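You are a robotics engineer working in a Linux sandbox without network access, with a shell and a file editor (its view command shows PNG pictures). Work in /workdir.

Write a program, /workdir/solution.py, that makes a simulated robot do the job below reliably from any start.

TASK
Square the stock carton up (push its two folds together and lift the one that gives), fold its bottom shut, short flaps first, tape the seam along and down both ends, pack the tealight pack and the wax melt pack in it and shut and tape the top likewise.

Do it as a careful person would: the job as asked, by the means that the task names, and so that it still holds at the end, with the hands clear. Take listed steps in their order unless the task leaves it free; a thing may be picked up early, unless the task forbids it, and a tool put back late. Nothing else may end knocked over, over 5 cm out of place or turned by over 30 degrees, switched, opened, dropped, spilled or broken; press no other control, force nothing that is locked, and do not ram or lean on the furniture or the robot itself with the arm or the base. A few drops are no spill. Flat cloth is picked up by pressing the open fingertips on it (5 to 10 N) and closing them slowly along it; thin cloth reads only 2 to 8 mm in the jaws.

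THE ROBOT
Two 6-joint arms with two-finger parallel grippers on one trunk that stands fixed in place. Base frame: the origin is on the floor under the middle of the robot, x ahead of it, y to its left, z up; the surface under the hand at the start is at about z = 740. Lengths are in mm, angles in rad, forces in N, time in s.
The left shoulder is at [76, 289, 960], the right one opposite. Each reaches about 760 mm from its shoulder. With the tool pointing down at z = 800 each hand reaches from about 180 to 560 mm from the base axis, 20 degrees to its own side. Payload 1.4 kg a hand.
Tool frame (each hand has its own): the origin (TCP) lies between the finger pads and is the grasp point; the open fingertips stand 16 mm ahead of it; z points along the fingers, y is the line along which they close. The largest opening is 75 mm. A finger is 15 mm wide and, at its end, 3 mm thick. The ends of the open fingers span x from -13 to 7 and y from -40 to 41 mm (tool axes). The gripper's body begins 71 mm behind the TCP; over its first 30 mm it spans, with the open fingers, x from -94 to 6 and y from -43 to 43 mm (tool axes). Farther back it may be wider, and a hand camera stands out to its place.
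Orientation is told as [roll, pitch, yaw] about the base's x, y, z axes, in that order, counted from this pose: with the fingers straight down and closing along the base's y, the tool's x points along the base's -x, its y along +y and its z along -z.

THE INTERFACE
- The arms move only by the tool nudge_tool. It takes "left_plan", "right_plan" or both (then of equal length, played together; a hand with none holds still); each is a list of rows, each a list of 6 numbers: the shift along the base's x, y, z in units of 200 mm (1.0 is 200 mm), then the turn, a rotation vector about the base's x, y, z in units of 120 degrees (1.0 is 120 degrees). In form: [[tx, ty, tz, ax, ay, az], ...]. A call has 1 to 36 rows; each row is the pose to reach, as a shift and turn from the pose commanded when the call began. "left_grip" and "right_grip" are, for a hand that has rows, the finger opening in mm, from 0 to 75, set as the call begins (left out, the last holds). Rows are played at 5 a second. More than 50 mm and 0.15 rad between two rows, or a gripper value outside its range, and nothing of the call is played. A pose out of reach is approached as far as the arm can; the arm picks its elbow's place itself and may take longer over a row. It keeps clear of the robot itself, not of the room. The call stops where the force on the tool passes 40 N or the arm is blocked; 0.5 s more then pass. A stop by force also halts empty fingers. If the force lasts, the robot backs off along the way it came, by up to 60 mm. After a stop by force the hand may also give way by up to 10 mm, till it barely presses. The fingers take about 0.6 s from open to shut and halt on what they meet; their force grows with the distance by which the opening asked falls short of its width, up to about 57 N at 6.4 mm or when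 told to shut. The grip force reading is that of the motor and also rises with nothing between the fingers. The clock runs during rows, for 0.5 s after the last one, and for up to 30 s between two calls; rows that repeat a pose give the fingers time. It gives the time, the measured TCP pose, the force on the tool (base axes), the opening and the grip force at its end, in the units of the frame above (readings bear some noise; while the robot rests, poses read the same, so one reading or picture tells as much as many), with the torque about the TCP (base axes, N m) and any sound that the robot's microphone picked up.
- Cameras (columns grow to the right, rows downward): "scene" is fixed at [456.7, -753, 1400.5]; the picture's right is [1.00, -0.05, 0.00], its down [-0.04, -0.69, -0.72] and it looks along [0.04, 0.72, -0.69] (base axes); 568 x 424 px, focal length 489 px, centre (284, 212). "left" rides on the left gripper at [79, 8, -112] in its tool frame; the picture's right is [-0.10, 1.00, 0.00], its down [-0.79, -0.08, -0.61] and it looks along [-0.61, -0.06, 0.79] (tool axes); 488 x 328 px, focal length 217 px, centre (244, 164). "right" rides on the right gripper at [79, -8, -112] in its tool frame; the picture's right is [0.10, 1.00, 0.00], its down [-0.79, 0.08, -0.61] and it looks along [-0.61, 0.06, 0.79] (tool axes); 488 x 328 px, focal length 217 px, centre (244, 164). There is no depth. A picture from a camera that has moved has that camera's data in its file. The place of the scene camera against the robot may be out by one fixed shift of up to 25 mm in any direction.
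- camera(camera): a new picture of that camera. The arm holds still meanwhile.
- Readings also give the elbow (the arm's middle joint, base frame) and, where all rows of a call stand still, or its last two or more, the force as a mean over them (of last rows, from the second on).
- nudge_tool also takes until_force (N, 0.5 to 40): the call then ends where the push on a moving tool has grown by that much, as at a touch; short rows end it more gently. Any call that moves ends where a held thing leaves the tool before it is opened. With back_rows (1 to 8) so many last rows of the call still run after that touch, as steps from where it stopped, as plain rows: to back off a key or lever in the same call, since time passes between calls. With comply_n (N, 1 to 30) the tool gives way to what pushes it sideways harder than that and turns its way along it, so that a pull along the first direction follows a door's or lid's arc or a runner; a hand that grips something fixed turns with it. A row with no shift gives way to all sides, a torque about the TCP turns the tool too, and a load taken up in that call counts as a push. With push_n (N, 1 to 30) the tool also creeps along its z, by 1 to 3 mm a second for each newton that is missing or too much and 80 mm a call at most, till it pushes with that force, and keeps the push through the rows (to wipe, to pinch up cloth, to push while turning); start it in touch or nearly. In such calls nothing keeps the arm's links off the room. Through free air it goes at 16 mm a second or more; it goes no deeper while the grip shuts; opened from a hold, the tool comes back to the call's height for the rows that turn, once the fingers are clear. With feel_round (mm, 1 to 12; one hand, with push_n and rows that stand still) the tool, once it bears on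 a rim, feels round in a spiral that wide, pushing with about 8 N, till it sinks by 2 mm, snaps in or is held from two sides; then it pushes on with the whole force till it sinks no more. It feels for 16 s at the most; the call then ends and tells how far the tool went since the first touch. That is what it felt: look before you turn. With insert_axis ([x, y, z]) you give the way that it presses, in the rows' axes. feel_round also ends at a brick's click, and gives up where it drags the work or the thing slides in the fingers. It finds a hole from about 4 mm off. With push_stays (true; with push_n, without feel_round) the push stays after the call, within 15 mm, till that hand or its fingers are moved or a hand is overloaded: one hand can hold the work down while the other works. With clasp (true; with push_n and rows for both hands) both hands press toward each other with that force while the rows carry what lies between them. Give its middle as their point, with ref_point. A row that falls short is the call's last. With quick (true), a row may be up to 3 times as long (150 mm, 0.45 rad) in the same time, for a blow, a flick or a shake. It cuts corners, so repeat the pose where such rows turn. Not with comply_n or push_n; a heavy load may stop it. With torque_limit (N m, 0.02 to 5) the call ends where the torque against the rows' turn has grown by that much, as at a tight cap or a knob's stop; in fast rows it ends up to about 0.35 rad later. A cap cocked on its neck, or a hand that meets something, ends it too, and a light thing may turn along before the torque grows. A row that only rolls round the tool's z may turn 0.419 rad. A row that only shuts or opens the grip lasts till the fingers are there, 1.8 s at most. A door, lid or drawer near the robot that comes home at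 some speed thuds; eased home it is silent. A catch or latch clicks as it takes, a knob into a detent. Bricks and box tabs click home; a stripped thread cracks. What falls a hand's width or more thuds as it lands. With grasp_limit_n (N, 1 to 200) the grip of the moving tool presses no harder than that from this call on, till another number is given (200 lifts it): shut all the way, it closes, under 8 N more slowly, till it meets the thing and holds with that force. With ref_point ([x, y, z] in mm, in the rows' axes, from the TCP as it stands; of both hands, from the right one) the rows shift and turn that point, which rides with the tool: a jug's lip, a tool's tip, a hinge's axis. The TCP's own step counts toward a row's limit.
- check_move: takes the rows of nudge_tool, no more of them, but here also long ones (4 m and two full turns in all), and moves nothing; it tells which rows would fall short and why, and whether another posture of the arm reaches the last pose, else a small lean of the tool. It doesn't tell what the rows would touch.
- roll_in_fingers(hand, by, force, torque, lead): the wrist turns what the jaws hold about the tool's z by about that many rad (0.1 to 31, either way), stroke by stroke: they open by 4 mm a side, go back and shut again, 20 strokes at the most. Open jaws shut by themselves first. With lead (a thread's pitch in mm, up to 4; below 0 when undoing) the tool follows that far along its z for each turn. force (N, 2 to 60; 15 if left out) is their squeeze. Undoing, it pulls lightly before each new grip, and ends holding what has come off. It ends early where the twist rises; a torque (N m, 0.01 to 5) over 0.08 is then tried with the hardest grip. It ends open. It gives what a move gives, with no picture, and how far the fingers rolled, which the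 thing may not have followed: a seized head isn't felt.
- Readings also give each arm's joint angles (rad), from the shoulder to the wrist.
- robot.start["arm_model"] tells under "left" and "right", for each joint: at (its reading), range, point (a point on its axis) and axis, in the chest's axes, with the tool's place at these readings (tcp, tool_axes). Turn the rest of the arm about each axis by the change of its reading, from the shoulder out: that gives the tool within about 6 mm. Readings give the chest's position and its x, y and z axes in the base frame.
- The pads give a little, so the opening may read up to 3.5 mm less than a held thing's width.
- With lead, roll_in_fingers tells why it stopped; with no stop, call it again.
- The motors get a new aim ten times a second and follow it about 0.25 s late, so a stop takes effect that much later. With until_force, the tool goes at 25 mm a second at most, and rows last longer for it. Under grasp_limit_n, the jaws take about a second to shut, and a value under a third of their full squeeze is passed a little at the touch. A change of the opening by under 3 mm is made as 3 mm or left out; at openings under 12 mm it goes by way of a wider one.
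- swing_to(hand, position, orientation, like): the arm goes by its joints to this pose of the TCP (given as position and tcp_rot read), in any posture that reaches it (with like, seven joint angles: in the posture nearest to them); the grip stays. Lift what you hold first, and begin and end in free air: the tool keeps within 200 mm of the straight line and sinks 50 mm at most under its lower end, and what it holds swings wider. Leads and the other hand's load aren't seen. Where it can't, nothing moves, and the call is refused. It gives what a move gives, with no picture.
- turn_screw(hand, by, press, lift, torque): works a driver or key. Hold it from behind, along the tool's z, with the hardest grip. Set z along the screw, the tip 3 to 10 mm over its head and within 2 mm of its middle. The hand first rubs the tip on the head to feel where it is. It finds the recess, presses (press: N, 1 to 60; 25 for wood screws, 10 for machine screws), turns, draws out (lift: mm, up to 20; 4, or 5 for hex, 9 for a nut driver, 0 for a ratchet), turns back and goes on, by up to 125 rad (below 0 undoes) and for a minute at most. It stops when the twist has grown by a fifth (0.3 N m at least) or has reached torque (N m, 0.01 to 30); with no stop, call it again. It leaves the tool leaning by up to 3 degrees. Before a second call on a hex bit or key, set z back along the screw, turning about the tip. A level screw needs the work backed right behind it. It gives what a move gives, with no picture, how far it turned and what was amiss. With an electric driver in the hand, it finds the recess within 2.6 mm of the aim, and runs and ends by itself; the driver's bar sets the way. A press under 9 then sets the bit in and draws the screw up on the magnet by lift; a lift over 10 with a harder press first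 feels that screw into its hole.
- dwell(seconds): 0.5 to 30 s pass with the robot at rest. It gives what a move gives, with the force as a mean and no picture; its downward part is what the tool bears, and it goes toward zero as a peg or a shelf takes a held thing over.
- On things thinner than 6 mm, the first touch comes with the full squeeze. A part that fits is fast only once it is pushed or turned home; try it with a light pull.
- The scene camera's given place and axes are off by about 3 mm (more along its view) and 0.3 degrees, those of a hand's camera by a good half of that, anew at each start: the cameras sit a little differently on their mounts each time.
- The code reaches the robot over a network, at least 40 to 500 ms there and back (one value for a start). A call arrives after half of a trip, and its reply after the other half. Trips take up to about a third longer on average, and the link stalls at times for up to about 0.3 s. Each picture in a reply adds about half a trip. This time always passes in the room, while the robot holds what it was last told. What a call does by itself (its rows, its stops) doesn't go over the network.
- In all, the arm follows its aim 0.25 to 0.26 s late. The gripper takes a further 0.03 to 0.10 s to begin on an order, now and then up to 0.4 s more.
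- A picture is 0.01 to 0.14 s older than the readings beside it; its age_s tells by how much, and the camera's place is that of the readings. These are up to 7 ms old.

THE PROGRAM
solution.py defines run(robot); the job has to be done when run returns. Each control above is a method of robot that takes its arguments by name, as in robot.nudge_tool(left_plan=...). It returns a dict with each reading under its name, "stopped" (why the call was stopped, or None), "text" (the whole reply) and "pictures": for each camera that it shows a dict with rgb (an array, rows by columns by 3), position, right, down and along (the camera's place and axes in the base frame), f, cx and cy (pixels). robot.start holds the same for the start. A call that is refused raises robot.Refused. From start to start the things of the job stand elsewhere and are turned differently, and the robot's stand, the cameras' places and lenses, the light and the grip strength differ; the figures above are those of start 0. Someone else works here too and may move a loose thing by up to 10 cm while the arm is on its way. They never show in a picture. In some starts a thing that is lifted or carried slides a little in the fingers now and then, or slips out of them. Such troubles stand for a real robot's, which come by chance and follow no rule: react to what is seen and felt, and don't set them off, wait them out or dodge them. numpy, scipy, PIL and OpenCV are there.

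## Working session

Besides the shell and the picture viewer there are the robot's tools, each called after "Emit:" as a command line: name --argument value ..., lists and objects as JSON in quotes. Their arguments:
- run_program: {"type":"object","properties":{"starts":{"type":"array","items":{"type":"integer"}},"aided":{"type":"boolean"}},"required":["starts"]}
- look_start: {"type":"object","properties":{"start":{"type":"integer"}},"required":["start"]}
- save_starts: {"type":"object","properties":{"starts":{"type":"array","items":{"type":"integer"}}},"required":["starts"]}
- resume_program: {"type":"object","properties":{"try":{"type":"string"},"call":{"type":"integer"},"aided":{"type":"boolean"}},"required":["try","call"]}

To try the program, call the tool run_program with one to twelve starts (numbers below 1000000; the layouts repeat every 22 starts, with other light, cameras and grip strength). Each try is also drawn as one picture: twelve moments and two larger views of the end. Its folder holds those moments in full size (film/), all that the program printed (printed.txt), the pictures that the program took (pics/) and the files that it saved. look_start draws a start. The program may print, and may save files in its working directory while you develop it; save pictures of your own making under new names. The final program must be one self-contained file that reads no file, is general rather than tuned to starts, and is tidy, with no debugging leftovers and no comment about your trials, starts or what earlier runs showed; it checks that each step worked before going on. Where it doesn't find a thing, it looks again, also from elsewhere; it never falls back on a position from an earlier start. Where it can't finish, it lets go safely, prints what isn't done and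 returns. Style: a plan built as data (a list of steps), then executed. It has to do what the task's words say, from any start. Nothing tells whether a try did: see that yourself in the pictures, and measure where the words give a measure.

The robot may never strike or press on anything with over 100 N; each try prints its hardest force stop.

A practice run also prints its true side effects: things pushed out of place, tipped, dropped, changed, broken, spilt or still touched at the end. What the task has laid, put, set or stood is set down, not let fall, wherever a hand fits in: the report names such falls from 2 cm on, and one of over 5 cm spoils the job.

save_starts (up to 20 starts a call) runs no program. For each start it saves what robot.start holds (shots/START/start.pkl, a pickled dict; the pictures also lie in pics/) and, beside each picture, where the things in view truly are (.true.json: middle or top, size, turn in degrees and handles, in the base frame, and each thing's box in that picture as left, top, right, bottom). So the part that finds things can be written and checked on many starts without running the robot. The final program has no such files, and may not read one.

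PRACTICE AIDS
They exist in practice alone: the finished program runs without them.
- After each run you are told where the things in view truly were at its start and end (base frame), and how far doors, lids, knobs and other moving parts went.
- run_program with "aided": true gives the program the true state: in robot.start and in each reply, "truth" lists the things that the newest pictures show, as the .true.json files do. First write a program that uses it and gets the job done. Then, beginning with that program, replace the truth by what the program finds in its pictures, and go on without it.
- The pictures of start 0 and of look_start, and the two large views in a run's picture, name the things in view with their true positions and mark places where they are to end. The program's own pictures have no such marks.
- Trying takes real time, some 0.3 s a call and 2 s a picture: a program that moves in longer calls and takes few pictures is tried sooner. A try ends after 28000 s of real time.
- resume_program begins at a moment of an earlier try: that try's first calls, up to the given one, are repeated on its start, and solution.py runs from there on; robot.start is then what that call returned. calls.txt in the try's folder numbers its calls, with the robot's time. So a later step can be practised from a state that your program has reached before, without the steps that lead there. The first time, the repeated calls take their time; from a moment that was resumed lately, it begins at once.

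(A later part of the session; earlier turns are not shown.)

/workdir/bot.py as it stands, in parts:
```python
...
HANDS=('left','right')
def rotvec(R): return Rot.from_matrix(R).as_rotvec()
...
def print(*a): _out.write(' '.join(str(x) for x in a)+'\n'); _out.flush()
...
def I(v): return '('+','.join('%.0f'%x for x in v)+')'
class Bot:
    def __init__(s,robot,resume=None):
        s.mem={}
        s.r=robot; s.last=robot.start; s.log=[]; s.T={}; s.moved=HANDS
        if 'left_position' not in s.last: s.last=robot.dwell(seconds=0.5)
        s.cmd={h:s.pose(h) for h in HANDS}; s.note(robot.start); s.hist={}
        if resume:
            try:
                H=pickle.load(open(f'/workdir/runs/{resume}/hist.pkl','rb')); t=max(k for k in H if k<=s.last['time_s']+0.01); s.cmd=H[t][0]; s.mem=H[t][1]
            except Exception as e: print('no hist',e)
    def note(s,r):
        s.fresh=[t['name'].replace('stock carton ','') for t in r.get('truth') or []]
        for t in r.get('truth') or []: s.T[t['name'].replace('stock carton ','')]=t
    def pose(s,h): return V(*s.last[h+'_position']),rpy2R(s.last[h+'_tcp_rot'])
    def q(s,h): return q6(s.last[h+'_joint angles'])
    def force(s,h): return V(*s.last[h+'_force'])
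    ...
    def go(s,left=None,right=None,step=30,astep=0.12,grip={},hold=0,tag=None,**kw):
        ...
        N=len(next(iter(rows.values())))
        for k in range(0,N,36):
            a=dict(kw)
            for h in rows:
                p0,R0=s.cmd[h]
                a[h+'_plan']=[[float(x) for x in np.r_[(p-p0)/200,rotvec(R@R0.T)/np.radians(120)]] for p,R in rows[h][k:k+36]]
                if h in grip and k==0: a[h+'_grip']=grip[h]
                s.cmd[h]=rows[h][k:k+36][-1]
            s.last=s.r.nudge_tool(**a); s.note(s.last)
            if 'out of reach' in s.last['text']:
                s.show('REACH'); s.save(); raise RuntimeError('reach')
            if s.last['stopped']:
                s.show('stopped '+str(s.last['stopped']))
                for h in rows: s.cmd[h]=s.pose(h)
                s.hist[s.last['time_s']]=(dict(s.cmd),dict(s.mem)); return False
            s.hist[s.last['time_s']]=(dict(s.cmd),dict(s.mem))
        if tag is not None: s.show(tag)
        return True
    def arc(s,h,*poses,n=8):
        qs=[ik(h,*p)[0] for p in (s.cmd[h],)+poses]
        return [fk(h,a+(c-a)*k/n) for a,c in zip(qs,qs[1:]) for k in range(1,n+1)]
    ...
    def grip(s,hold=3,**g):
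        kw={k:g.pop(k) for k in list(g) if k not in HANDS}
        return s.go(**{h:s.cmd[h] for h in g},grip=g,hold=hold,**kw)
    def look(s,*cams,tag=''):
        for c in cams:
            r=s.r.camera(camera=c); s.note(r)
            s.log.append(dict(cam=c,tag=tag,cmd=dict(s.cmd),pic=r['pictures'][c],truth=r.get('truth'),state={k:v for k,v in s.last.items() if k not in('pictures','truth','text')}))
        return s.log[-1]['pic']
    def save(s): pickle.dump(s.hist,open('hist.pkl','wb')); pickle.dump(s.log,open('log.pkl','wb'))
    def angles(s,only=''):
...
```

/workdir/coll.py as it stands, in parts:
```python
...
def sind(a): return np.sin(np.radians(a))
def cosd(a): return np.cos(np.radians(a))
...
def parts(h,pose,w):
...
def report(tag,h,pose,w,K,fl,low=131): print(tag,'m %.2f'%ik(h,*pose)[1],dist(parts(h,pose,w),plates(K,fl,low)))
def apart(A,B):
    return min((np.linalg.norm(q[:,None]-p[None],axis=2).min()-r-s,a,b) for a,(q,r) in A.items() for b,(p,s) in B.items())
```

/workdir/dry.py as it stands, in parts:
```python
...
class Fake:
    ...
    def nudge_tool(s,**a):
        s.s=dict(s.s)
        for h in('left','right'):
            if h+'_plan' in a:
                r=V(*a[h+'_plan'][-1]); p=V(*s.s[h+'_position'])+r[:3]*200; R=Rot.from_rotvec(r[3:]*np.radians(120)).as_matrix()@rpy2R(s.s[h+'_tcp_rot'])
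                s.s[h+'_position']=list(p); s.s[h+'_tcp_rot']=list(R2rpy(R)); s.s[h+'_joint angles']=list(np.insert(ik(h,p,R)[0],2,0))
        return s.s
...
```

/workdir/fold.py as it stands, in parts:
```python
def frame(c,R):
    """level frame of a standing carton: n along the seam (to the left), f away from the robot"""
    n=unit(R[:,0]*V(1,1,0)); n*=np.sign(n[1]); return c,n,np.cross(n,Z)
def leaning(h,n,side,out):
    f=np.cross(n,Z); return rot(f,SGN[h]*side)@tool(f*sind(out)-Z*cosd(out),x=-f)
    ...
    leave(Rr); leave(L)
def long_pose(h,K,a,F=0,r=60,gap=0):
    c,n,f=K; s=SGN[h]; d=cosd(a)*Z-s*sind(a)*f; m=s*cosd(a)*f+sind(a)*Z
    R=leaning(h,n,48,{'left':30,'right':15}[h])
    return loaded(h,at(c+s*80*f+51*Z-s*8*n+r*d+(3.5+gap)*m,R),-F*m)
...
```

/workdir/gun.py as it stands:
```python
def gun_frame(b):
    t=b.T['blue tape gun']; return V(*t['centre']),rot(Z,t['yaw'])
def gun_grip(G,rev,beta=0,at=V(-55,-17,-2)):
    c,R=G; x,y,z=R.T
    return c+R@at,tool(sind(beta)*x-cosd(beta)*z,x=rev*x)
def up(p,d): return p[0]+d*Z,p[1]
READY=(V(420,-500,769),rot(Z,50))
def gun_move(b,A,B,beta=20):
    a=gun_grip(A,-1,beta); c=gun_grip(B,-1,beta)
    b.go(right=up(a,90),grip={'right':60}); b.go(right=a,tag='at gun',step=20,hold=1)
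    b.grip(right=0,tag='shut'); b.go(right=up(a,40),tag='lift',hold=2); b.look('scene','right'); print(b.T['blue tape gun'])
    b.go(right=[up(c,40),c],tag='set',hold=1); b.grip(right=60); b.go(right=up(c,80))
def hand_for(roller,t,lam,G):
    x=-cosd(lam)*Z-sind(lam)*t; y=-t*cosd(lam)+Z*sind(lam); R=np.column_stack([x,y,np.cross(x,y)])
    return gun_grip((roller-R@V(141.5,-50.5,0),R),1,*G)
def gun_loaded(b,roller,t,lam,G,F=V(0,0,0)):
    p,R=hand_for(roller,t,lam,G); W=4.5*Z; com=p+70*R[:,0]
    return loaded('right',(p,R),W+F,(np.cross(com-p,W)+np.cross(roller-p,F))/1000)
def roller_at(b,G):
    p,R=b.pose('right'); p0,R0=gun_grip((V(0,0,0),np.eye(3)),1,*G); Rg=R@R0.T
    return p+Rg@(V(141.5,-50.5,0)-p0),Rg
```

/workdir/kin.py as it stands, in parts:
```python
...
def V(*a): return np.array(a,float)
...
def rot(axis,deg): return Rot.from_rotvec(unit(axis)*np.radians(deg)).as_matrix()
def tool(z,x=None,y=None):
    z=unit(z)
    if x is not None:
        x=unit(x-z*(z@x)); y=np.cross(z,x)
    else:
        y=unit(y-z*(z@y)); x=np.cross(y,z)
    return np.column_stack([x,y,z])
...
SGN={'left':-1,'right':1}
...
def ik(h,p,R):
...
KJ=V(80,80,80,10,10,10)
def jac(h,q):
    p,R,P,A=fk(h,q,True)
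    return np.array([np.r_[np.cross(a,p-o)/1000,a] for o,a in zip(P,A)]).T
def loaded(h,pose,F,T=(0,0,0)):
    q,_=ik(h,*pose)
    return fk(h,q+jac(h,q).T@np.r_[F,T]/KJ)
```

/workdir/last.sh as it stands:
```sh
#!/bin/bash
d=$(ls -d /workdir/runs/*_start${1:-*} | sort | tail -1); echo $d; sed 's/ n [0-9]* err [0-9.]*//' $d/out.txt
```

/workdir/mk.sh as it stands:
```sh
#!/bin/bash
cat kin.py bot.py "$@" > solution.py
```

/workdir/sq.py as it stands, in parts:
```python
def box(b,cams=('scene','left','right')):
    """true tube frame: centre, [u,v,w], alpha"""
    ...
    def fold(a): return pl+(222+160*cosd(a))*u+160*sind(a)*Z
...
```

```bash
cd /workdir; tail -2 runs/033_start9/calls.txt; cat > /tmp/s.py <<'EOF'
import sys; sys.path.insert(0,'/workdir')
from coll import *
def at(tip,R,off=(0,0,16)): return tip-R@V(*off),R
exec(open('/workdir/fold.py').read()); exec(open('/workdir/gun.py').read())
K=(V(461,-84,871),Y,X)
for a,r,gap in((0,120,25),(0,60,25),(0,60,0),(45,60,0),(70,55,0),(90,48,0)):
    P={h:long_pose(h,K,a,r=r,gap=gap) for h in('left','right')}
    for h in P: report(f'{h} {a}',h,P[h],0,K,(95,95,a,a))
    print('  apart',apart(*[parts(h,P[h],0) for h in P]))
def stroke(c,top,yaw):
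    t=rot(Z,yaw)@Y; c=V(*c,top)
    return [(c+t*a+Z*z,t,l) for a,z,l in((-150,-50,0),(-126,-50,0),(-126,0,0),(-113,12,15),(0,12,20),(113,12,35),(126,0,55),(126,-55,55),(150,-55,30))]
for top in(925,848):
  for c in((430,-40),(460,-84),(430,-120),(460,-120),(490,-120),(460,-160),(490,-160)):
    print(top,c,[[ '%.2f'%min(ik('right',*hand_for(*s,(be,V(-55,-17,-2))))[1] for s in stroke(c,top,yaw)) for be in(0,20)] for yaw in(0,15,30)])
EOF
python /tmp/s.py
```

```text
77 114.7 s camera
78 114.8 s camera
left 0 m 0.98 {}
right 0 m 0.00 {}
  apart (np.float64(126.15285764701605), 't-', 'cam')
left 0 m 0.98 {'f+:N': 15, 't+:N': 18, 'f-:N': 17, 't-:N': 18}
right 0 m 0.15 {'f+:F': 10, 't+:F': 16, 'f-:F': 5, 't-:F': 16, 'body:F': 3}
  apart (np.float64(134.62940404014364), 't-', 'cam')
left 0 m 1.01 {'f+:N': 4, 't+:N': -2, 'f-:N': 4, 't-:N': -2, 'body:N': 17}
right 0 m 0.38 {'f+:F': 9, 't+:F': -2, 'f-:F': 9, 't-:F': -2, 'body:F': 9}
  apart (np.float64(109.79210811422419), 't-', 'cam')
left 45 m 1.05 {'f+:N': 3, 't+:N': -2, 'f-:N': 7, 't-:N': -2}
right 45 m 0.80 {'f+:F': 3, 't+:F': -1, 'f-:F': -1, 't-:F': -1, 'body:F': 14}
  apart (np.float64(69.1557258908146), 't-', 't+')
left 70 m 1.06 {'f+:N': 9, 't+:N': -2, 'f-:N': 14, 't-:N': 0}
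right 70 m 0.80 {'f+:N': 24, 'f+:F': 11, 't+:F': -2, 'f-:N': 20, 'f-:F': 4, 't-:F': -2, 'body:N': 16, 'body:F': 15}
  apart (np.float64(49.68235102767397), 't-', 't+')
left 90 m 1.06 {'f+:L': 17, 'f+:N': 6, 't+:L': 16, 't+:N': -2, 'f-:N': 14, 't-:L': 23, 't-:N': -2, 'body:L': 22, 'body:N': 16, 'body:n': 20}
right 90 m 0.80 {'f+:F': 16, 't+:R': 23, 't+:N': 25, 't+:F': -1, 'f-:R': 19, 'f-:N': 22, 'f-:F': 9, 't-:R': 17, 't-:N': 24, 't-:F': -2, 'body:N': 24, 'body:F': 23}
  apart (np.float64(54.17030447446381), 't-', 't+')
925 (430, -40) [['-0.07', '-1.32'], ['0.48', '-0.30'], ['0.66', '0.40']]
925 (460, -84) [['0.22', '-0.85'], ['0.56', '0.09'], ['0.61', '0.47']]
925 (430, -120) [['0.37', '-0.49'], ['0.53', '0.30'], ['0.54', '0.42']]
925 (460, -120) [['0.42', '-0.49'], ['0.59', '0.34'], ['0.55', '0.48']]
925 (490, -120) [['0.40', '-0.54'], ['0.65', '0.36'], ['0.57', '0.55']]
925 (460, -160) [['0.45', '-0.11'], ['0.62', '0.37'], ['0.50', '0.51']]
925 (490, -160) [['0.50', '-0.17'], ['0.66', '0.42'], ['0.52', '0.58']]
848 (430, -40) [['0.07', '-1.09'], ['0.40', '-0.05'], ['0.45', '0.40']]
848 (460, -84) [['0.32', '-0.61'], ['0.47', '0.32'], ['0.35', '0.47']]
848 (430, -120) [['0.21', '-0.23'], ['0.37', '0.30'], ['0.24', '0.42']]
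848 (460, -120) [['0.31', '-0.24'], ['0.47', '0.34'], ['0.26', '0.48']]
848 (490, -120) [['0.42', '-0.30'], ['0.49', '0.39'], ['0.29', '0.55']]
848 (460, -160) [['0.31', '0.16'], ['0.38', '0.37'], ['0.17', '0.51']]
848 (490, -160) [['0.42', '0.08'], ['0.42', '0.42'], ['0.19', '0.58']]
```

```bash
cd /workdir && python - <<'EOF'
s=open('fold.py').read()
a=s.index("def long_pose")
s=s[:a]+'''def long_pose(h,K,a,F=0,r=62,gap=0,out=15):
    c,n,f=K; s=SGN[h]; d=cosd(a)*Z-s*sind(a)*f; m=s*cosd(a)*f+sind(a)*Z
    R=leaning(h,n,40,{'left':30,'right':out}[h])
    return loaded(h,at(c+s*80*f+51*Z-15*n+r*d+(3.5+gap)*m,R),-F*m)
def fold_long(b,K):
    def P(*a,**k): return {h:long_pose(h,K,*a,**k) for h in HANDS}
    b.go(**{h:b.arc(h,long_pose(h,K,0,r=108,gap=22,out=28)) for h in HANDS},grip={'left':0,'right':0},tag='above')
    b.go(**P(0,gap=22,r=66,out=22),tag='beside')
    for A in ((0,15,30,45),(60,75,90)):
        b.go(**{h:[long_pose(h,K,a,np.interp(a,[0,20,75,90],[1,6,7,10]),r=np.interp(a,[45,90],[64,52])) for a in A] for h in HANDS},step=12,tag='long',hold=1); box(b,['scene'])
    b.go(**{h:[long_pose(h,K,70,r=50,gap=10),long_pose(h,K,45,r=70,gap=35)] for h in HANDS},tag='up'); box(b,['scene'])
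def press_pose(K,along,z,F=0):
    c,n,f=K; R=tool(-Z*cosd(45)-n*sind(45),x=n)
    return loaded('left',at(c+along*n+(55+z)*Z,R),-F*Z)
def hold_down(b,K,along=70):
    b.go(left=b.arc('left',press_pose(K,along,95)),grip={'left':75})
    b.go(left=[press_pose(K,along,45),press_pose(K,along,20,8)],step=15)
    b.go(left=press_pose(K,along,0,18),grip={'left':45},step=8,hold=2,tag='held'); box(b,['scene'])
'''
open('fold.py','w').write(s)
EOF
cat > e4.py <<'EOF'
def run(robot):
    b=Bot(robot,'033_start9')
    K=frame(*box(b)[:2]); fold_long(b,K)
    K=frame(*box(b)[:2]); c,n,f=K
    b.go(right=b.arc('right',(V(420,-330,1050),leaning('right',Y,20,25)),up(gun_grip(gun_frame(b),-1,20),110)),left=b.arc('left',press_pose(K,70,110),n=16))
    b.look('right','scene')
    gun_move(b,gun_frame(b),READY); b.look('scene','right'); a=gun_grip(gun_frame(b),1,0)
    b.go(right=b.arc('right',up(a,80)),astep=0.14); b.go(right=a,step=20,hold=1); b.grip(right=0,tag='shut'); b.go(right=up(a,60),tag='lift')
    G=(0,V(-55,-17,-2))
    b.go(right=b.arc('right',gun_loaded(b,c-220*n+30*Z,n,0,G)),tag='ready')
    hold_down(b,K); box(b)
    b.save()
EOF
./mk.sh sq.py fold.py gun.py e4.py && python dry.py runs/033_start9
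```

```text
  !! out of reach None right 3 of 32 29 [-0.58, 0.63, 1.53, 0.98, 1.55, 2.14] [-0.57, 0.63, 1.52, 0.99, 1.57, 2.39]
  !! out of reach None right 5 of 5 0 [-0.57, 0.66, 1.56, 0.92, 1.57, 2.39] [-0.57, 0.78, 1.63, 0.74, 1.57, 2.39]
  !! out of reach shut right 4 of 4 0 [-0.57, 0.78, 1.63, 0.74, 1.57, 2.39] [-0.57, 0.78, 1.63, 0.74, 1.57, 2.39]
  !! out of reach lift right 2 of 2 0 [-0.57, 0.71, 1.6, 0.83, 1.57, 2.39] [-0.57, 0.66, 1.56, 0.92, 1.57, 2.39]
  !! out of reach ready right 4 of 32 0 [-0.56, 0.63, 1.59, 0.87, 1.57, 2.32] [-0.52, 0.53, 1.67, 0.73, 1.55, 2.09]
dry ok
```

Emit:
resume_program --try "033_start9" --call 78 --aided true

```text
start 9: the program ran to its end; ended at 169 s after 40 calls; force stops 0; side effects: wk carton back bottom is still touched; wk carton front bottom is still touched; picture: runs/034_start9/film.png
truly, at the start (base frame, mm): stock carton middle [473.0, -70.0, 742.0], turned -90.0 degrees; tealight pack middle [422.0, 255.0, 760.0], turned 95.0 degrees; stock carton inside top [428.0, -70.0, 823.0], turned -90.0 degrees; wax melt pack middle [617.0, 223.0, 758.0], turned -167.0 degrees; blue tape gun middle [502.0, -491.0, 769.0], turned 10.0 degrees; stock carton back bottom flap middle [382.0, -230.0, 751.0], turned to 0.0 degrees (shut 90.0, open 0.0); stock carton back wall middle [473.0, -230.0, 751.0], turned to 178.0 degrees (shut 90.0, open 0.0); stock carton back top flap middle [564.0, -230.0, 751.0], turned to 0.0 degrees (shut 90.0, open 0.0)
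truly, at the end (base frame, mm): stock carton middle [385.0, -79.0, 871.0], turned -92.0 degrees; tealight pack middle [422.0, 255.0, 760.0], turned 95.0 degrees; stock carton inside top [467.0, -82.0, 916.0], turned -92.0 degrees; stock carton left bottom flap middle [467.0, -13.0, 918.0], turned to 90.0 degrees (shut 90.0, open 0.0); stock carton left wall middle [470.0, 27.0, 871.0], turned to 87.9 degrees (shut 90.0, open 0.0); stock carton front bottom flap middle [426.0, -80.0, 922.0], turned to 90.3 degrees (shut 90.0, open 0.0); stock carton back bottom flap middle [508.0, -88.0, 924.0], turned to 87.0 degrees (shut 90.0, open 0.0); stock carton back wall middle [548.0, -90.0, 871.0], turned to 92.1 degrees (shut 90.0, open 0.0); stock carton right bottom flap middle [466.0, -156.0, 915.0], turned to 94.8 degrees (shut 90.0, open 0.0); stock carton front top flap middle [385.0, -79.0, 780.0], turned to 0.4 degrees (shut 90.0, open 0.0); blue tape gun middle [489.0, -616.0, 789.0], turned 82.0 degrees; stock carton right wall middle [464.0, -196.0, 871.0], turned to 87.9 degrees (shut 90.0, open 0.0); stock carton right top flap middle [463.0, -196.0, 784.0], turned to -0.0 degrees (shut 90.0, open 0.0); carton leaflet middle [867.0, -150.0, 873.0], turned -90.0 degrees
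truly, parts that move: stock carton back bottom flap turns from 90 (shut) to 0 (open) degrees: 0 at the start, -2.8 to 90.4 on the way, 87 at the end; stock carton back wall turns from 90 (shut) to 0 (open) degrees: 178 at the start, 90.6 to 178 on the way, 92.1 at the end; stock carton back top flap turns from 90 (shut) to 0 (open) degrees: 0 at the start, 0 to 2.3 on the way, 1.7 at the end; stock carton left bottom flap turns from 90 (shut) to 0 (open) degrees: 2.4 at the start, 1.3 to 155.5 on the way, 90 at the end; stock carton right bottom flap turns from 90 (shut) to 0 (open) degrees: -1.6 at the start, -2 to 158.5 on the way, 94.8 at the end; stock carton left wall turns from 90 (shut) to 0 (open) degrees: 84.5 at the start, 84.3 to 89.4 on the way, 87.9 at the end; stock carton right wall turns from 90 (shut) to 0 (open) degrees: 84.5 at the start, 84.3 to 89.4 on the way, 87.9 at the end; stock carton front bottom flap turns from 90 (shut) to 0 (open) degrees: 1.2 at the start, 1.2 to 90.3 on the way, 90.3 at the end
```

```bash
cd /workdir && ./last.sh
```

```text
/workdir/runs/034_start9
  box (461,-84,871) u (-0,-100,-0) v (0,0,-100) a 87.6 lb=94 rb=95
[above] t=117.5 | L (344,-85,1035) e(-3,6,-6) F(-3,6,-4) w0 | R (556,-110,1048) e(-2,-2,8) F(-11,-2,-5) w0
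[beside] t=118.6 | L (348,-90,1006) e(0,0,7) F(1,-0,3) w0 | R (562,-108,1009) e(1,1,9) F(-8,-1,-3) w0
[long] t=121.8 | L (410,-89,976) e(-20,-19,21) F(-9,2,3) w0 | R (490,-107,981) e(26,5,24) F(10,1,4) w0
  box (462,-84,871) u (-3,-100,-0) v (-0,0,-100) a 87.6 bb=51 fb=42 lb=91 rb=95
[long] t=125.0 | L (425,-87,930) e(33,-34,67) F(-2,0,8) w0 | R (474,-111,934) e(6,16,42) F(4,-1,10) w0
  box (461,-84,870) u (-3,-100,-0) v (-0,0,-100) a 87.6 bb=90 fb=90 lb=91 rb=95
[up] t=126.9 | L (396,-90,998) e(0,1,-11) F(-1,2,-4) w0 | R (513,-109,1018) e(-1,1,8) F(-12,-0,-4) w0
  box (461,-85,871) u (-2,-100,-0) v (-0,0,-100) a 88.1 bb=47 fb=47 lb=89 rb=95
  box (461,-85,871) u (-2,-100,-0) v (-0,0,-100) a 88.1 bb=47 fb=47 lb=89 rb=95
[at gun] t=137.7 | R (456,-518,780) e(6,-0,13) F(0,0,2) w60
[shut] t=139.5 | R (456,-518,780) e(6,-1,12) F(-0,0,3) w22
[lift] t=140.9 | R (441,-511,791) e(-9,6,-16) F(-0,0,-5) w22
{'name': 'blue tape gun', 'centre': [486.0, -484.0, 778.0], 'size': [307.0, 125.0, 58.0], 'yaw': 9.0, 'tilt': 4, 'foot_top_z': [739.0, 817.0], 'handles': [[396.0, -516.0, 782.0]]}
[set] t=143.7 | R (400,-557,780) e(2,-4,13) F(-0,-1,2) w22
[shut] t=156.4 | R (398,-559,780) e(3,1,13) F(-1,1,2) w22
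[lift] t=157.4 | R (388,-556,812) e(-7,4,-15) F(-2,1,-7) w22
[stopped stopped in row 11 (right hand): the held thing left the tool; the commanded pose is now the measured one] t=160.6 | R (482,-483,955) e(24,-145,-189) F(-1,-0,-1) w0
[held] t=168.2 | L (458,2,935) e(32,-37,81) F(2,-1,20) w45
  box (467,-84,870) u (-3,-100,0) v (-1,-0,-100) a 87.9 bb=87 fb=90 lb=90 rb=95
  box (467,-84,870) u (-3,-100,0) v (-0,-0,-100) a 87.9 bb=87 fb=90 lb=90 rb=95
```

```bash
cd /workdir; tail -22 runs/034_start9/calls.txt; ls runs/034_start9/film runs/034_start9/pics | head -70 | tr '\n' ' '
```

```text
97 137.7 s nudge_tool
98 139.5 s nudge_tool
99 140.9 s nudge_tool
100 141.0 s camera
101 141.2 s camera
102 143.7 s nudge_tool
103 146.1 s nudge_tool
104 147.3 s nudge_tool
105 147.4 s camera
106 147.6 s camera
107 153.0 s nudge_tool
108 154.6 s nudge_tool
109 156.4 s nudge_tool
110 157.4 s nudge_tool
111 160.6 s nudge_tool
112 162.8 s nudge_tool
113 165.2 s nudge_tool
114 168.2 s nudge_tool
115 168.3 s camera
116 168.5 s camera
117 168.6 s camera
118 168.8 s camera
runs/034_start9/film: 00_69s.png 01_81s.png 02_93s.png 03_107s.png 04_115s.png 05_122s.png 06_127s.png 07_134s.png 08_141s.png 09_156s.png 10_168s.png 11_169s.png  runs/034_start9/pics: 099_right.json 099_right.png 100_scene.json 100_scene.png 101_left.json 101_left.png 102_right.json 102_right.png 107_scene.json 107_scene.png 109_scene.json 109_scene.png 111_scene.json 111_scene.png 112_scene.json 112_scene.png 113_left.json 113_left.png 114_right.json 114_right.png 117_right.json 117_right.png 118_scene.json 118_scene.png 123_scene.json 123_scene.png 124_right.json 124_right.png 128_scene.json 128_scene.png 129_right.json 129_right.png 140_scene.json 140_scene.png 141_scene.json 141_scene.png 142_left.json 142_left.png 143_right.json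 143_right.png 
```

View /workdir/runs/034_start9/film.png

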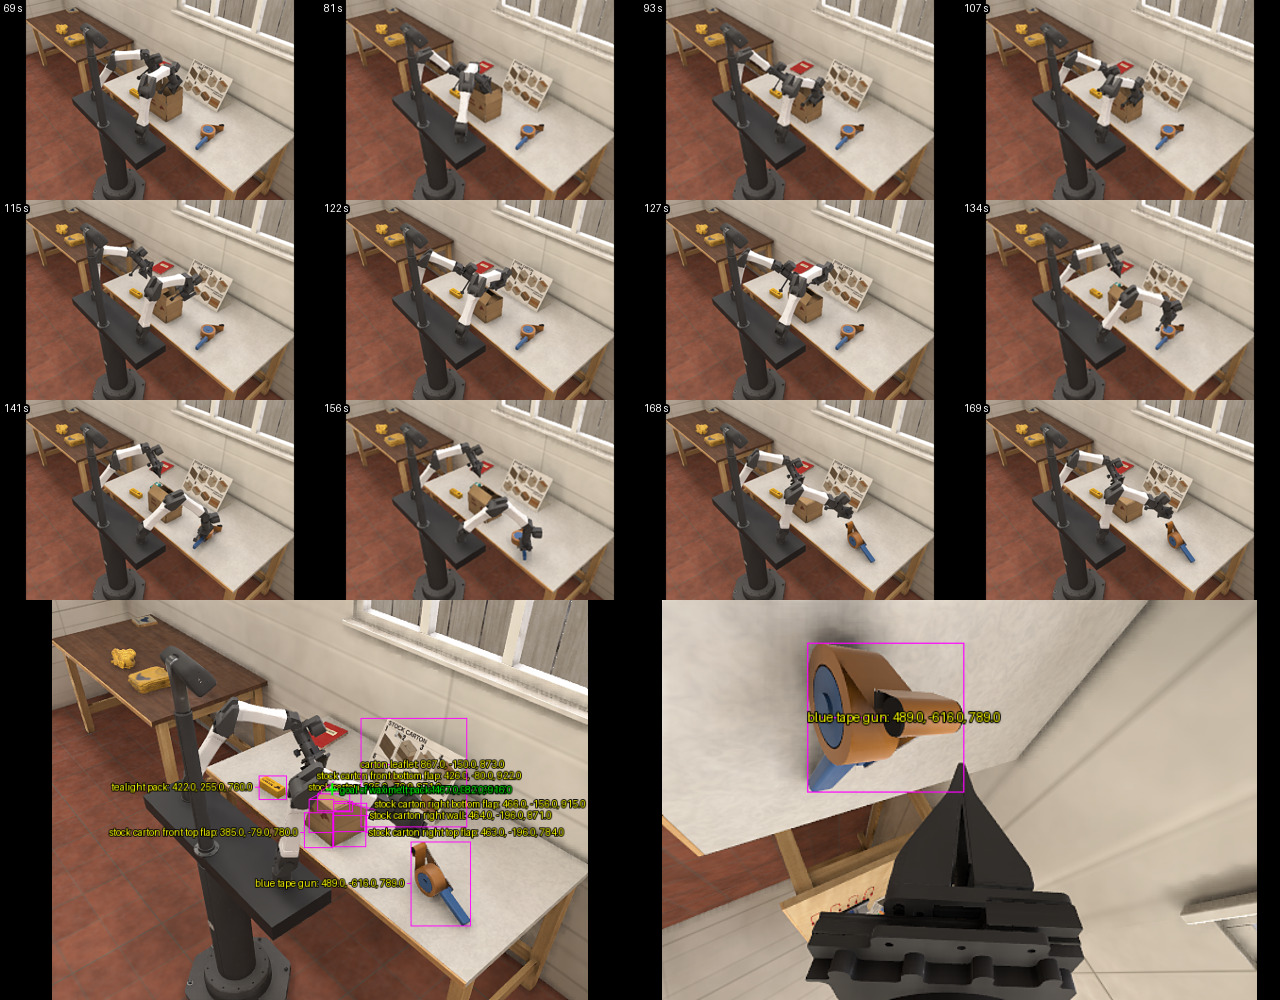

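```bash
cd /workdir && python - <<'EOF'
s=open('bot.py').read()
s=s.replace("    def arc(s,h","""    def settle(s,tag=None,n=2,tol=2.5,**tg):
        for k in range(n):
            e={h:(p-s.pose(h)[0],R@s.pose(h)[1].T) for h,(p,R) in tg.items()}
            if max(np.linalg.norm(d) for d,_ in e.values())<tol: break
            s.go(**{h:(s.cmd[h][0]+d,T@s.cmd[h][1]) for h,(d,T) in e.items()},hold=1)
        if tag: print(' settled',tag,{h:I(s.pose(h)[0]-p) for h,(p,R) in tg.items()})
    def arc(s,h""")
s=s.replace("            s.last=s.r.nudge_tool(**a); s.note(s.last)\n","            s.last=s.r.nudge_tool(**a); s.note(s.last)\n            for h in rows: s.track.append((h,[ik(h,*p)[0] for p in rows[h][k:k+36]],s.q(h),s.force(h),tag))\n")
s=s.replace("s.mem={}\n","s.mem={}; s.track=[]\n",1).replace("def save(s): ","def save(s): pickle.dump(s.track,open('track.pkl','wb')); ")
open('bot.py','w').write(s)
EOF
cat > e4.py <<'EOF'
def run(robot):
    b=Bot(robot,'034_start9')
    K=frame(*box(b)[:2]); c,n,f=K
    G=(0,V(-55,-17,-7)); a=gun_grip(gun_frame(b),1,*G)
    b.go(right=a,step=20,hold=1); b.settle('gun',right=a); b.grip(right=0,tag='shut'); b.go(right=up(a,70),tag='lift')
    def P(al,z,lam,F=V(0,0,0)): return gun_loaded(b,c+al*n+(55+z)*Z,n,lam,G,F)
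    def see(tag,*cams):
        box(b,cams or ['scene','left']); r,Rg=roller_at(b,G); g=b.T['blue tape gun']
        print('   roller',I([(r-c)@n,(r-c)@f,r[2]-c[2]-55]),'gun true-model',I(V(*g['centre'])-(r-Rg@V(141.5,-50.5,0))),[(k,t) for k,t in b.T.items() if 'tape' in k and 'gun' not in k])
    b.go(right=b.arc('right',P(-200,-30,0)),tag='ready')
    hold_down(b,K); see('ready')
    b.go(right=[P(-145,-50,0)],hold=1); b.settle('near',right=hand_for(c-145*n+5*Z,n,0,G)); see('near')
    b.go(right=P(-125.5,-50,0,4*n),step=8,hold=2,tag='touch'); see('touch')
    b.go(right=P(-125.5,-5,0,4*n),step=8,hold=1,tag='up'); see('up')
    b.go(right=[P(-122,8.5,5,3*n-3*Z),P(-113,12,12,-6*Z),P(-90,12,15,-8*Z)],step=8,hold=1,tag='corner'); see('corner')
    b.go(right=[P(-40,12,15,-8*Z)],step=10,hold=1,tag='along'); see('along')
    b.save()
EOF
./mk.sh sq.py fold.py gun.py e4.py && python dry.py runs/034_start9 -5
```

```text
  !! out of reach None right 17 of 27 4 [-0.69, 0.68, 1.5, 1.06, 1.25, -2.18] [-0.76, 0.78, 1.57, 0.89, 1.55, 2.14]
dry ok/workdir/solution.py:111: UserWarning: Gimbal lock detected. Setting third angle to zero since it is not possible to uniquely determine all angles.
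  s.last=s.r.nudge_tool(**a); s.note(s.last)
```

Emit:
resume_program --try "034_start9" --call 107 --aided true

```text
start 9: the program ran to its end; ended at 186 s after 30 calls; force stops 0; side effects: wk carton back bottom is still touched; wk carton front bottom is still touched; wk tape gun is still touched; picture: runs/035_start9/film.png
truly, at the start (base frame, mm): stock carton middle [473.0, -70.0, 742.0], turned -90.0 degrees; tealight pack middle [422.0, 255.0, 760.0], turned 95.0 degrees; stock carton inside top [428.0, -70.0, 823.0], turned -90.0 degrees; wax melt pack middle [617.0, 223.0, 758.0], turned -167.0 degrees; blue tape gun middle [502.0, -491.0, 769.0], turned 10.0 degrees; stock carton back bottom flap middle [382.0, -230.0, 751.0], turned to 0.0 degrees (shut 90.0, open 0.0); stock carton back wall middle [473.0, -230.0, 751.0], turned to 178.0 degrees (shut 90.0, open 0.0); stock carton back top flap middle [564.0, -230.0, 751.0], turned to 0.0 degrees (shut 90.0, open 0.0)
truly, at the end (base frame, mm): stock carton middle [383.0, -80.0, 871.0], turned -92.0 degrees; stock carton inside top [465.0, -82.0, 916.0], turned -92.0 degrees; wax melt pack middle [617.0, 223.0, 758.0], turned -167.0 degrees; stock carton left bottom flap middle [466.0, -13.0, 918.0], turned to 90.1 degrees (shut 90.0, open 0.0); stock carton left wall middle [468.0, 27.0, 871.0], turned to 88.1 degrees (shut 90.0, open 0.0); blue tape gun middle [442.0, -189.0, 1039.0], turned -113.0 degrees; stock carton front bottom flap middle [424.0, -81.0, 922.0], turned to 90.3 degrees (shut 90.0, open 0.0); stock carton back bottom flap middle [506.0, -88.0, 924.0], turned to 87.0 degrees (shut 90.0, open 0.0); stock carton back wall middle [547.0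, -89.0, 871.0], turned to 91.9 degrees (shut 90.0, open 0.0); stock carton front top flap middle [384.0, -80.0, 780.0], turned to 0.4 degrees (shut 90.0, open 0.0); stock carton right wall middle [462.0, -196.0, 871.0], turned to 88.1 degrees (shut 90.0, open 0.0); stock carton right top flap middle [462.0, -196.0, 784.0], turned to -0.0 degrees (shut 90.0, open 0.0); carton leaflet middle [867.0, -150.0, 873.0], turned -90.0 degrees
truly, parts that move: stock carton back bottom flap turns from 90 (shut) to 0 (open) degrees: 0 at the start, -1.4 to 90.4 on the way, 87 at the end; stock carton back wall turns from 90 (shut) to 0 (open) degrees: 178 at the start, 91.9 to 178 on the way, 91.9 at the end; stock carton back top flap turns from 90 (shut) to 0 (open) degrees: 0 at the start, 0 to 2.3 on the way, 1.7 at the end; stock carton left bottom flap turns from 90 (shut) to 0 (open) degrees: 94.5 at the start, 89.3 to 94.5 on the way, 90.1 at the end; stock carton right bottom flap turns from 90 (shut) to 0 (open) degrees: 94.8 at the start, 94.8 to 94.8 on the way, 94.8 at the end; stock carton left wall turns from 90 (shut) to 0 (open) degrees: 87.6 at the start, 87.6 to 88.1 on the way, 88.1 at the end; stock carton right wall turns from 90 (shut) to 0 (open) degrees: 87.6 at the start, 87.6 to 88.1 on the way, 88.1 at the end; stock carton front bottom flap turns from 90 (shut) to 0 (open) degrees: 1.2 at the start, 1.2 to 90.3 on the way, 90.3 at the end
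```

```bash
cd /workdir && ./last.sh | cut -c1-330
```

```text
/workdir/runs/035_start9
  box (461,-85,871) u (-2,-100,-0) v (-0,0,-100) a 88.1 bb=47 fb=47 lb=89 rb=95
 settled gun {'right': '(-1,-1,-1)'}
[shut] t=158.1 | R (392,-560,760) e(3,-0,11) F(-0,0,1) w22
[lift] t=159.3 | R (386,-561,820) e(-8,-1,-12) F(-3,2,-7) w22
[ready] t=164.7 | R (467,-321,1103) e(2,-2,-37) F(4,-2,-1) w22
[held] t=172.4 | L (459,1,935) e(33,-38,80) F(0,0,19) w45
  box (465,-85,870) u (-3,-100,0) v (-0,-0,-100) a 88.0 bb=87 fb=90 lb=90 rb=95
  box (465,-85,870) u (-3,-100,0) v (-0,-0,-100) a 88.0 bb=87 fb=90 lb=90 rb=95
   roller (-200,9,-19) gun true-model (-4,-0,-4) []
 settled near {'right': '(-1,-1,-2)'}
  box (465,-85,870) u (-3,-100,0) v (-0,-0,-100) a 88.0 bb=87 fb=90 lb=90 rb=95
   roller (-146,-1,-52) gun true-model (-3,0,-3) []
[touch] t=177.7 | R (463,-245,1076) e(-3,-25,-51) F(-5,-7,-6) w22
     > heard: rip
  box (465,-85,870) u (-3,-100,0) v (-0,-0,-100) a 88.0 bb=87 fb=90 lb=90 rb=95
   roller (-124,2,-45) gun true-model (-3,-3,-3) []
[up] t=180.0 | R (468,-244,1116) e(4,-23,-56) F(0,-5,-7) w22
     > heard: rip
  box (465,-85,870) u (-3,-100,0) v (-0,-0,-100) a 88.0 bb=87 fb=90 lb=90 rb=95
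   roller (-124,4,-6) gun true-model (-3,-2,-4) []
[corner] t=183.8 | R (461,-170,1083) e(-4,-13,-25) F(-7,-7,-8) w22
     > heard: snap
  box (465,-84,870) u (-2,-100,0) v (-0,-0,-100) a 88.0 bb=87 fb=90 lb=90
   roller (-126,-37,-34) gun true-model (-2,-1,-3) []
[along] t=186.1 | R (463,-146,1080) e(-3,-39,-30) F(1,-7,-3) w22
  box (465,-84,870) u (-3,-100,0) v (-0,-0,-100) a 88.1 bb=87 fb=90 lb=90
   roller (-123,-42,-30) gun true-model (-2,-4,-3) []
```

```bash
cd /workdir
tail -18 runs/035_start9/calls.txt | tr '\n' ';'; python - <<'EOF'
import glob,numpy as np,cv2
from PIL import Image
fs=sorted(glob.glob('/workdir/runs/035_start9/pics/*scene.png'))
ims=[]
for f in fs[-4:]:
    im=np.array(Image.open(f).convert('RGB'))[95:275,250:410]; im=cv2.resize(im,None,fx=2.2,fy=2.2,interpolation=cv2.INTER_CUBIC); cv2.putText(im,f[-13:-4],(2,14),0,0.55,(0,255,0),1); ims.append(im)
Image.fromarray(np.hstack(ims)).save('/workdir/v/a.png')
EOF
```

```text
120 172.6 s camera;121 172.8 s camera;122 174.0 s nudge_tool;123 175.0 s nudge_tool;124 175.1 s camera;125 175.3 s camera;126 177.7 s nudge_tool;127 177.8 s camera;128 178.0 s camera;129 180.0 s nudge_tool;130 180.1 s camera;131 180.3 s camera;132 183.8 s nudge_tool;133 183.8 s camera;134 184.0 s camera;135 186.1 s nudge_tool;136 186.2 s camera;137 186.3 s camera;
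```

View /workdir/v/a.png

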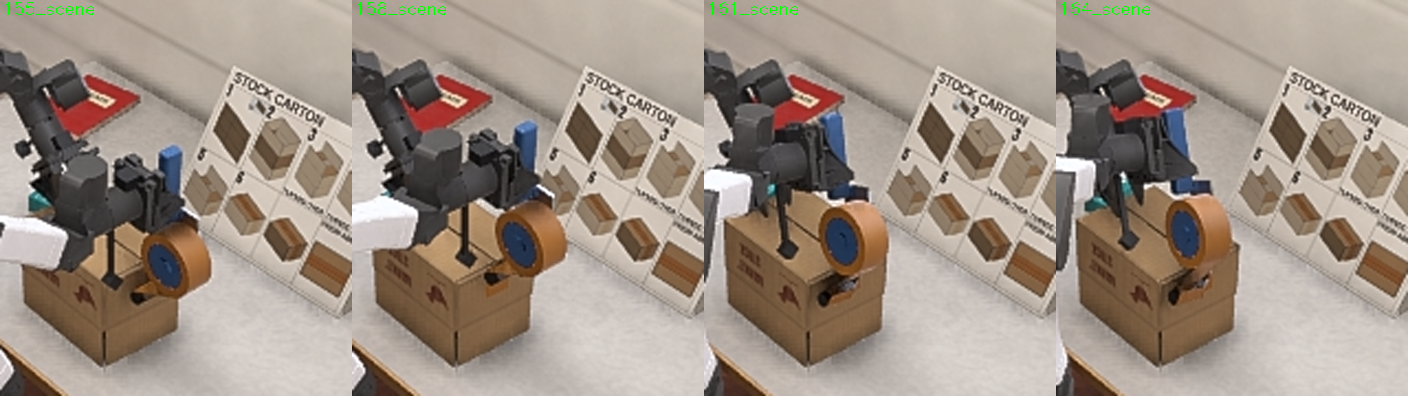

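```bash
cd /workdir && cat > tape.py <<'EOF'
class Roller:
    """steers the gun's roller: position along the surface, force against it"""
    def __init__(s,b,K,G): s.b,s.K,s.G=b,K,G; s.W=np.zeros(6); s.o=K[0]+55*Z; s.A=np.column_stack([K[1],K[2],Z])
    def now(s):
        r,Rg=roller_at(s.b,s.G); x=Rg[:,0]; return s.A.T@(r-s.o),np.degrees(np.arctan2(-x@s.K[1],-x[2]))
    def step(s,al,z,lam,phi=None,N=0,gain=0.8,tag=None):
        """phi: direction of the surface normal, -90 start wall, 0 top, 90 far wall"""
        b=s.b; n=s.K[1]; r=s.o+s.A@V(al,0,z); rm,_=roller_at(b,s.G)
        if phi is not None:
            m=sind(phi)*n+cosd(phi)*Z; r=r+m*np.clip((rm-r)@m,-15,15); s.W[:3]-=m*(s.W[:3]@m+N)
        pose=hand_for(r,n,lam,s.G); p,R=pose
        cmd=loaded('right',pose,4.5*Z+s.W[:3],(np.cross(70*R[:,0],4.5*Z)+np.cross(r-p,s.W[:3]))/1000+s.W[3:])
        b.go(right=cmd,step=10,astep=0.08)
        rm,_=roller_at(b,s.G); e=np.r_[(r-rm)/1000,rotvec(R@b.pose('right')[1].T)]
        J=jac('right',b.q('right')); J[:3]+=np.cross(J[3:].T,(rm-b.pose('right')[0])/1000).T; C=J@np.diag(1/KJ)@J.T
        if phi is not None:
            u=np.r_[m,0,0,0]; Kc=np.linalg.inv(C); e=e-u*(e@u); dW=Kc@e; dW-=u*(dW@u)
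        else: dW=np.linalg.solve(C,e)
        s.W+=gain*dW
        x,l=s.now(); heard=' '.join(re.findall(r'heard: (.*)',b.last['text']))
        print(f'  to ({al:.0f},{z:.0f},{lam:.0f}) at',I(x),'%.0f'%l,'W',I(s.A.T@s.W[:3]),np.round(s.A.T@s.W[3:],1),'F',I(s.A.T@b.force('right')),heard)
        return x
EOF
cat > e4.py <<'EOF'
def run(robot):
    b=Bot(robot,'035_start9')
    K=frame(*box(b)[:2]); c,n,f=K
    G=(0,V(-55,-17,-7)); T=Roller(b,K,G)
    for k in range(2): x=T.step(-135,-50,0)
    x=T.step(-125,-50,0,-90,5); x=T.step(-125,-50,0,-90,5); a0=x[0]
    z=-50
    while z<30 and x[0]<a0+8:
        z+=12 if z<-10 else 5; x=T.step(a0,z,0,-90,5 if z<0 else 3)
    pull=T.W[2]; T.W[:3]=T.A@V(max(pull,2),T.W[:3]@f,0); al=x[0]
    while al<-25:
        al+=10 if al<-90 else 20; x=T.step(al,12,np.interp(al,[-110,-60],[3,12]),0,8)
    box(b,['scene','left'])
    b.go(left=[press_pose(K,70,0,5),press_pose(K,85,25),press_pose(K,220,90)],tag='left off'); box(b,['scene','left'])
    b.save()
EOF
./mk.sh sq.py fold.py gun.py tape.py e4.py && python dry.py runs/035_start9 6
```

```text
  !! out of reach None right 64 of 76 12 [-0.01, -0.28, 3.05, -1.04, 2.74, -1.41] [-2.36, 2.01, 1.35, -1.85, 0.59, -1.44]
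  !! out of reach None right 19 of 69 0 [-2.35, 1.97, 1.43, -1.84, 0.58, -1.46] [-0.78, 2.28, 1.02, -1.51, 0.39, 0.88]
  !! out of reach None right 43 of 69 0 [-0.79, 2.26, 1.11, -1.61, 0.42, 0.93] [2.16, -0.94, 2.58, 1.65, 0.6, -0.22]
  !! out of reach None right 32 of 38 4 [3.12, -0.93, 2.4, 1.14, 0.94, 0.61] [-1.94, 0.94, 0.24, 2.63, 1.85, -0.46]
  !! out of reach None right 52 of 79 0 [-1.94, 0.94, 0.24, 2.63, 1.86, -0.43] [1.72, -4.17, 2.68, 3.51, 1.95, -0.63]
  !! out of reach None right 19 of 19 0 [1.72, -4.14, 2.67, 3.46, 1.96, -0.57] [2.54, 1.6, 2.59, 0.08, 3.05, -3.05]
  !! out of reach None right 19 of 37 0 [2.32, -3.99, 2.62, 3.27, 2.94, 0.85] [1.27, 0.9, 2.74, -1.55, 1.13, 0.38]
  !! out of reach None right 40 of 75 35 [1.46, 1.77, 1.18, 1.03, 0.71, -2.07] [2.51, 2.68, 0.71, 0.1, 0.8, -2.22]
  !! out of reach None right 101 of 101 0 [2.48, 2.63, 0.81, 0.1, 0.8, -2.28] [0.67, 0.23, 2.05, -3.04, 2.41, 3.06]
  !! out of reach None right 47 of 67 0 [0.68, 0.24, 2.06, -3.09, 2.43, 3.01] [-1.17, 1.56, 3.07, -1.56, 1.69, -0.87]
  !! out of reach None right 6 of 23 17 [-1.45, 2.13, 1.15, 1.06, 2.55, -1.23] [-1.57, 2.68, 0.24, 2.11, 2.83, -0.78]
  !! out of reach None right 80 of 80 0 [-1.54, 2.69, 0.24, 2.15, 2.79, -0.75] [0.74, 1.5, 0.92, -2.78, 2.4, -3.01]
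  !! out of reach None right 20 of 37 0 [0.73, 1.48, 0.93, -2.78, 2.43, -2.97] [0.38, 0.77, 1.98, -1.66, 2.89, -0.59]
  !! out of reach None right 41 of 81 39 [-0.39, 0.09, 1.16, 1.56, 2.14, 0.46] [-1.2, -0.02, 0.89, 1.69, 2.86, -0.91]
  !! out of reach None right 43 of 52 5 [-1.19, -0.69, 1.94, 0.04, 2.97, -2.25] [2.43, 0.79, 1.11, -2.58, 1.74, -1.03]
dry ok
```

```bash
cd /workdir && sed -i 's/        s.W+=gain\*dW/        s.W=np.clip(s.W+gain*dW,-V(12,12,14,2,2,2),V(12,12,14,2,2,2))/' tape.py && ./mk.sh sq.py fold.py gun.py tape.py e4.py
```

```text
(no output)
```

Emit:
resume_program --try "035_start9" --call 123 --aided true

```text
start 9: the program ran to its end; ended at 199 s after 20 calls; force stops 0; side effects: wk tape gun is still touched; picture: runs/036_start9/film.png
truly, at the start (base frame, mm): stock carton middle [473.0, -70.0, 742.0], turned -90.0 degrees; tealight pack middle [422.0, 255.0, 760.0], turned 95.0 degrees; stock carton inside top [428.0, -70.0, 823.0], turned -90.0 degrees; wax melt pack middle [617.0, 223.0, 758.0], turned -167.0 degrees; blue tape gun middle [502.0, -491.0, 769.0], turned 10.0 degrees; stock carton back bottom flap middle [382.0, -230.0, 751.0], turned to 0.0 degrees (shut 90.0, open 0.0); stock carton back wall middle [473.0, -230.0, 751.0], turned to 178.0 degrees (shut 90.0, open 0.0); stock carton back top flap middle [564.0, -230.0, 751.0], turned to 0.0 degrees (shut 90.0, open 0.0)
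truly, at the end (base frame, mm): stock carton middle [394.0, 2.0, 871.0], turned -84.0 degrees; stock carton inside top [476.0, 10.0, 916.0], turned -84.0 degrees; blue tape gun middle [454.0, -121.0, 1035.0], turned -103.0 degrees; stock carton left bottom flap middle [467.0, 78.0, 919.0], turned to 89.4 degrees (shut 90.0, open 0.0); stock carton left wall middle [465.0, 118.0, 871.0], turned to 87.6 degrees (shut 90.0, open 0.0); stock carton back bottom flap middle [527.0, 9.0, 948.0], turned to 50.0 degrees (shut 90.0, open 0.0); stock carton front bottom flap middle [427.0, 6.0, 946.0], turned to 53.5 degrees (shut 90.0, open 0.0); stock carton right bottom flap middle [485.0, -64.0, 915.0], turned to 94.7 degrees (shut 90.0, open 0.0); stock carton right wall middle [487.0, -104.0, 871.0], turned to 87.6 degrees (shut 90.0, open 0.0); stock carton back wall middle [558.0, 12.0, 871.0], turned to 92.4 degrees (shut 90.0, open 0.0); stock carton front top flap middle [394.0, 2.0, 780.0], turned to -0.5 degrees (shut 90.0, open 0.0); stock carton right top flap middle [487.0, -104.0, 784.0], turned to -0.0 degrees (shut 90.0, open 0.0)
truly, parts that move: stock carton back bottom flap turns from 90 (shut) to 0 (open) degrees: 0 at the start, 0 to 87.1 on the way, 50 at the end; stock carton back wall turns from 90 (shut) to 0 (open) degrees: 178 at the start, 91.9 to 178 on the way, 92.4 at the end; stock carton back top flap turns from 90 (shut) to 0 (open) degrees: 0 at the start, 0 to 0 on the way, 0 at the end; stock carton left bottom flap turns from 90 (shut) to 0 (open) degrees: 89.3 at the start, 89.3 to 90.1 on the way, 89.4 at the end; stock carton front bottom flap turns from 90 (shut) to 0 (open) degrees: 46.9 at the start, 46.9 to 90.3 on the way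, 53.5 at the end; stock carton right bottom flap turns from 90 (shut) to 0 (open) degrees: 94.8 at the start, 94.7 to 94.8 on the way, 94.7 at the end; stock carton right wall turns from 90 (shut) to 0 (open) degrees: 88.1 at the start, 87.6 to 88.1 on the way, 87.6 at the end; stock carton front top flap turns from 90 (shut) to 0 (open) degrees: 0.5 at the start, -0.5 to 0.5 on the way, -0.5 at the end
```

```bash
cd /workdir && ./last.sh | cut -c1-330
```

```text
/workdir/runs/036_start9
  box (465,-85,870) u (-3,-100,0) v (-0,-0,-100) a 88.0 bb=87 fb=90 lb=90 rb=95
  to (-135,-50,0) at (-134,3,-43) -0 W (2,1,-2) [-0.1 -0.4 -0.3] F (-2,-5,-4) 
  to (-135,-50,0) at (-134,3,-45) -0 W (2,1,-3) [-0.3 -0.4 -0.4] F (-2,-1,-4) 
  to (-125,-50,0) at (-126,2,-45) -1 W (5,3,-3) [-0.1 -2.  -1.9] F (-5,-3,-5) 
  to (-125,-50,0) at (-167,-2,-56) 5 W (5,-10,-0) [-1.9  2.1  2. ] F (-3,-3,-5) 
  to (-167,-38,0) at (-117,-24,-44) -5 W (5,-5,3) [-0.1 -2.  -2. ] F (-8,-2,-6) 
  to (-107,12,3) at (-196,-99,-87) 20 W (-8,-12,-8) [-2.  -1.6  2. ] F (-3,-4,-6) 
  to (-97,12,5) at (-221,-104,-78) 38 W (-12,-6,-8) [-2.   0.6  1.1] F (-3,-2,-5) 
  to (-87,12,7) at (-201,-65,-53) 28 W (-3,-12,-8) [-2.  -1.5  1.4] F (-4,-2,-6) 
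  to (-67,12,11) at (-162,-84,-67) 37 W (-12,-9,-8) [-2.   0.7  2. ] F (-3,-2,-8) 
  to (-47,12,12) at (-159,-72,-55) 37 W (-7,-8,-8) [-2.  -0.4  1.7] F (-2,-3,-4) 
  to (-27,12,12) at (-150,-68,-48) 40 W (1,-3,-8) [-2.  -1.   0.1] F (-8,-4,-5) 
  to (-7,12,12) at (-125,-47,-34) 34 W (10,-7,-8) [-2.  -1.2  0.1] F (-15,-3,-5) 
  box (468,-82,870) u (-1,-100,0) v (-0,-0,-100) a 87.9 bb=87 fb=90 lb=90 rb=95
[left off] t=198.7 | L (471,147,1020) e(0,-0,-6) F(0,-0,0) w45
  box (476,7,870) u (10,-99,0) v (-0,-0,-100) a 87.6 bb=50 fb=54 lb=89 rb=95
```

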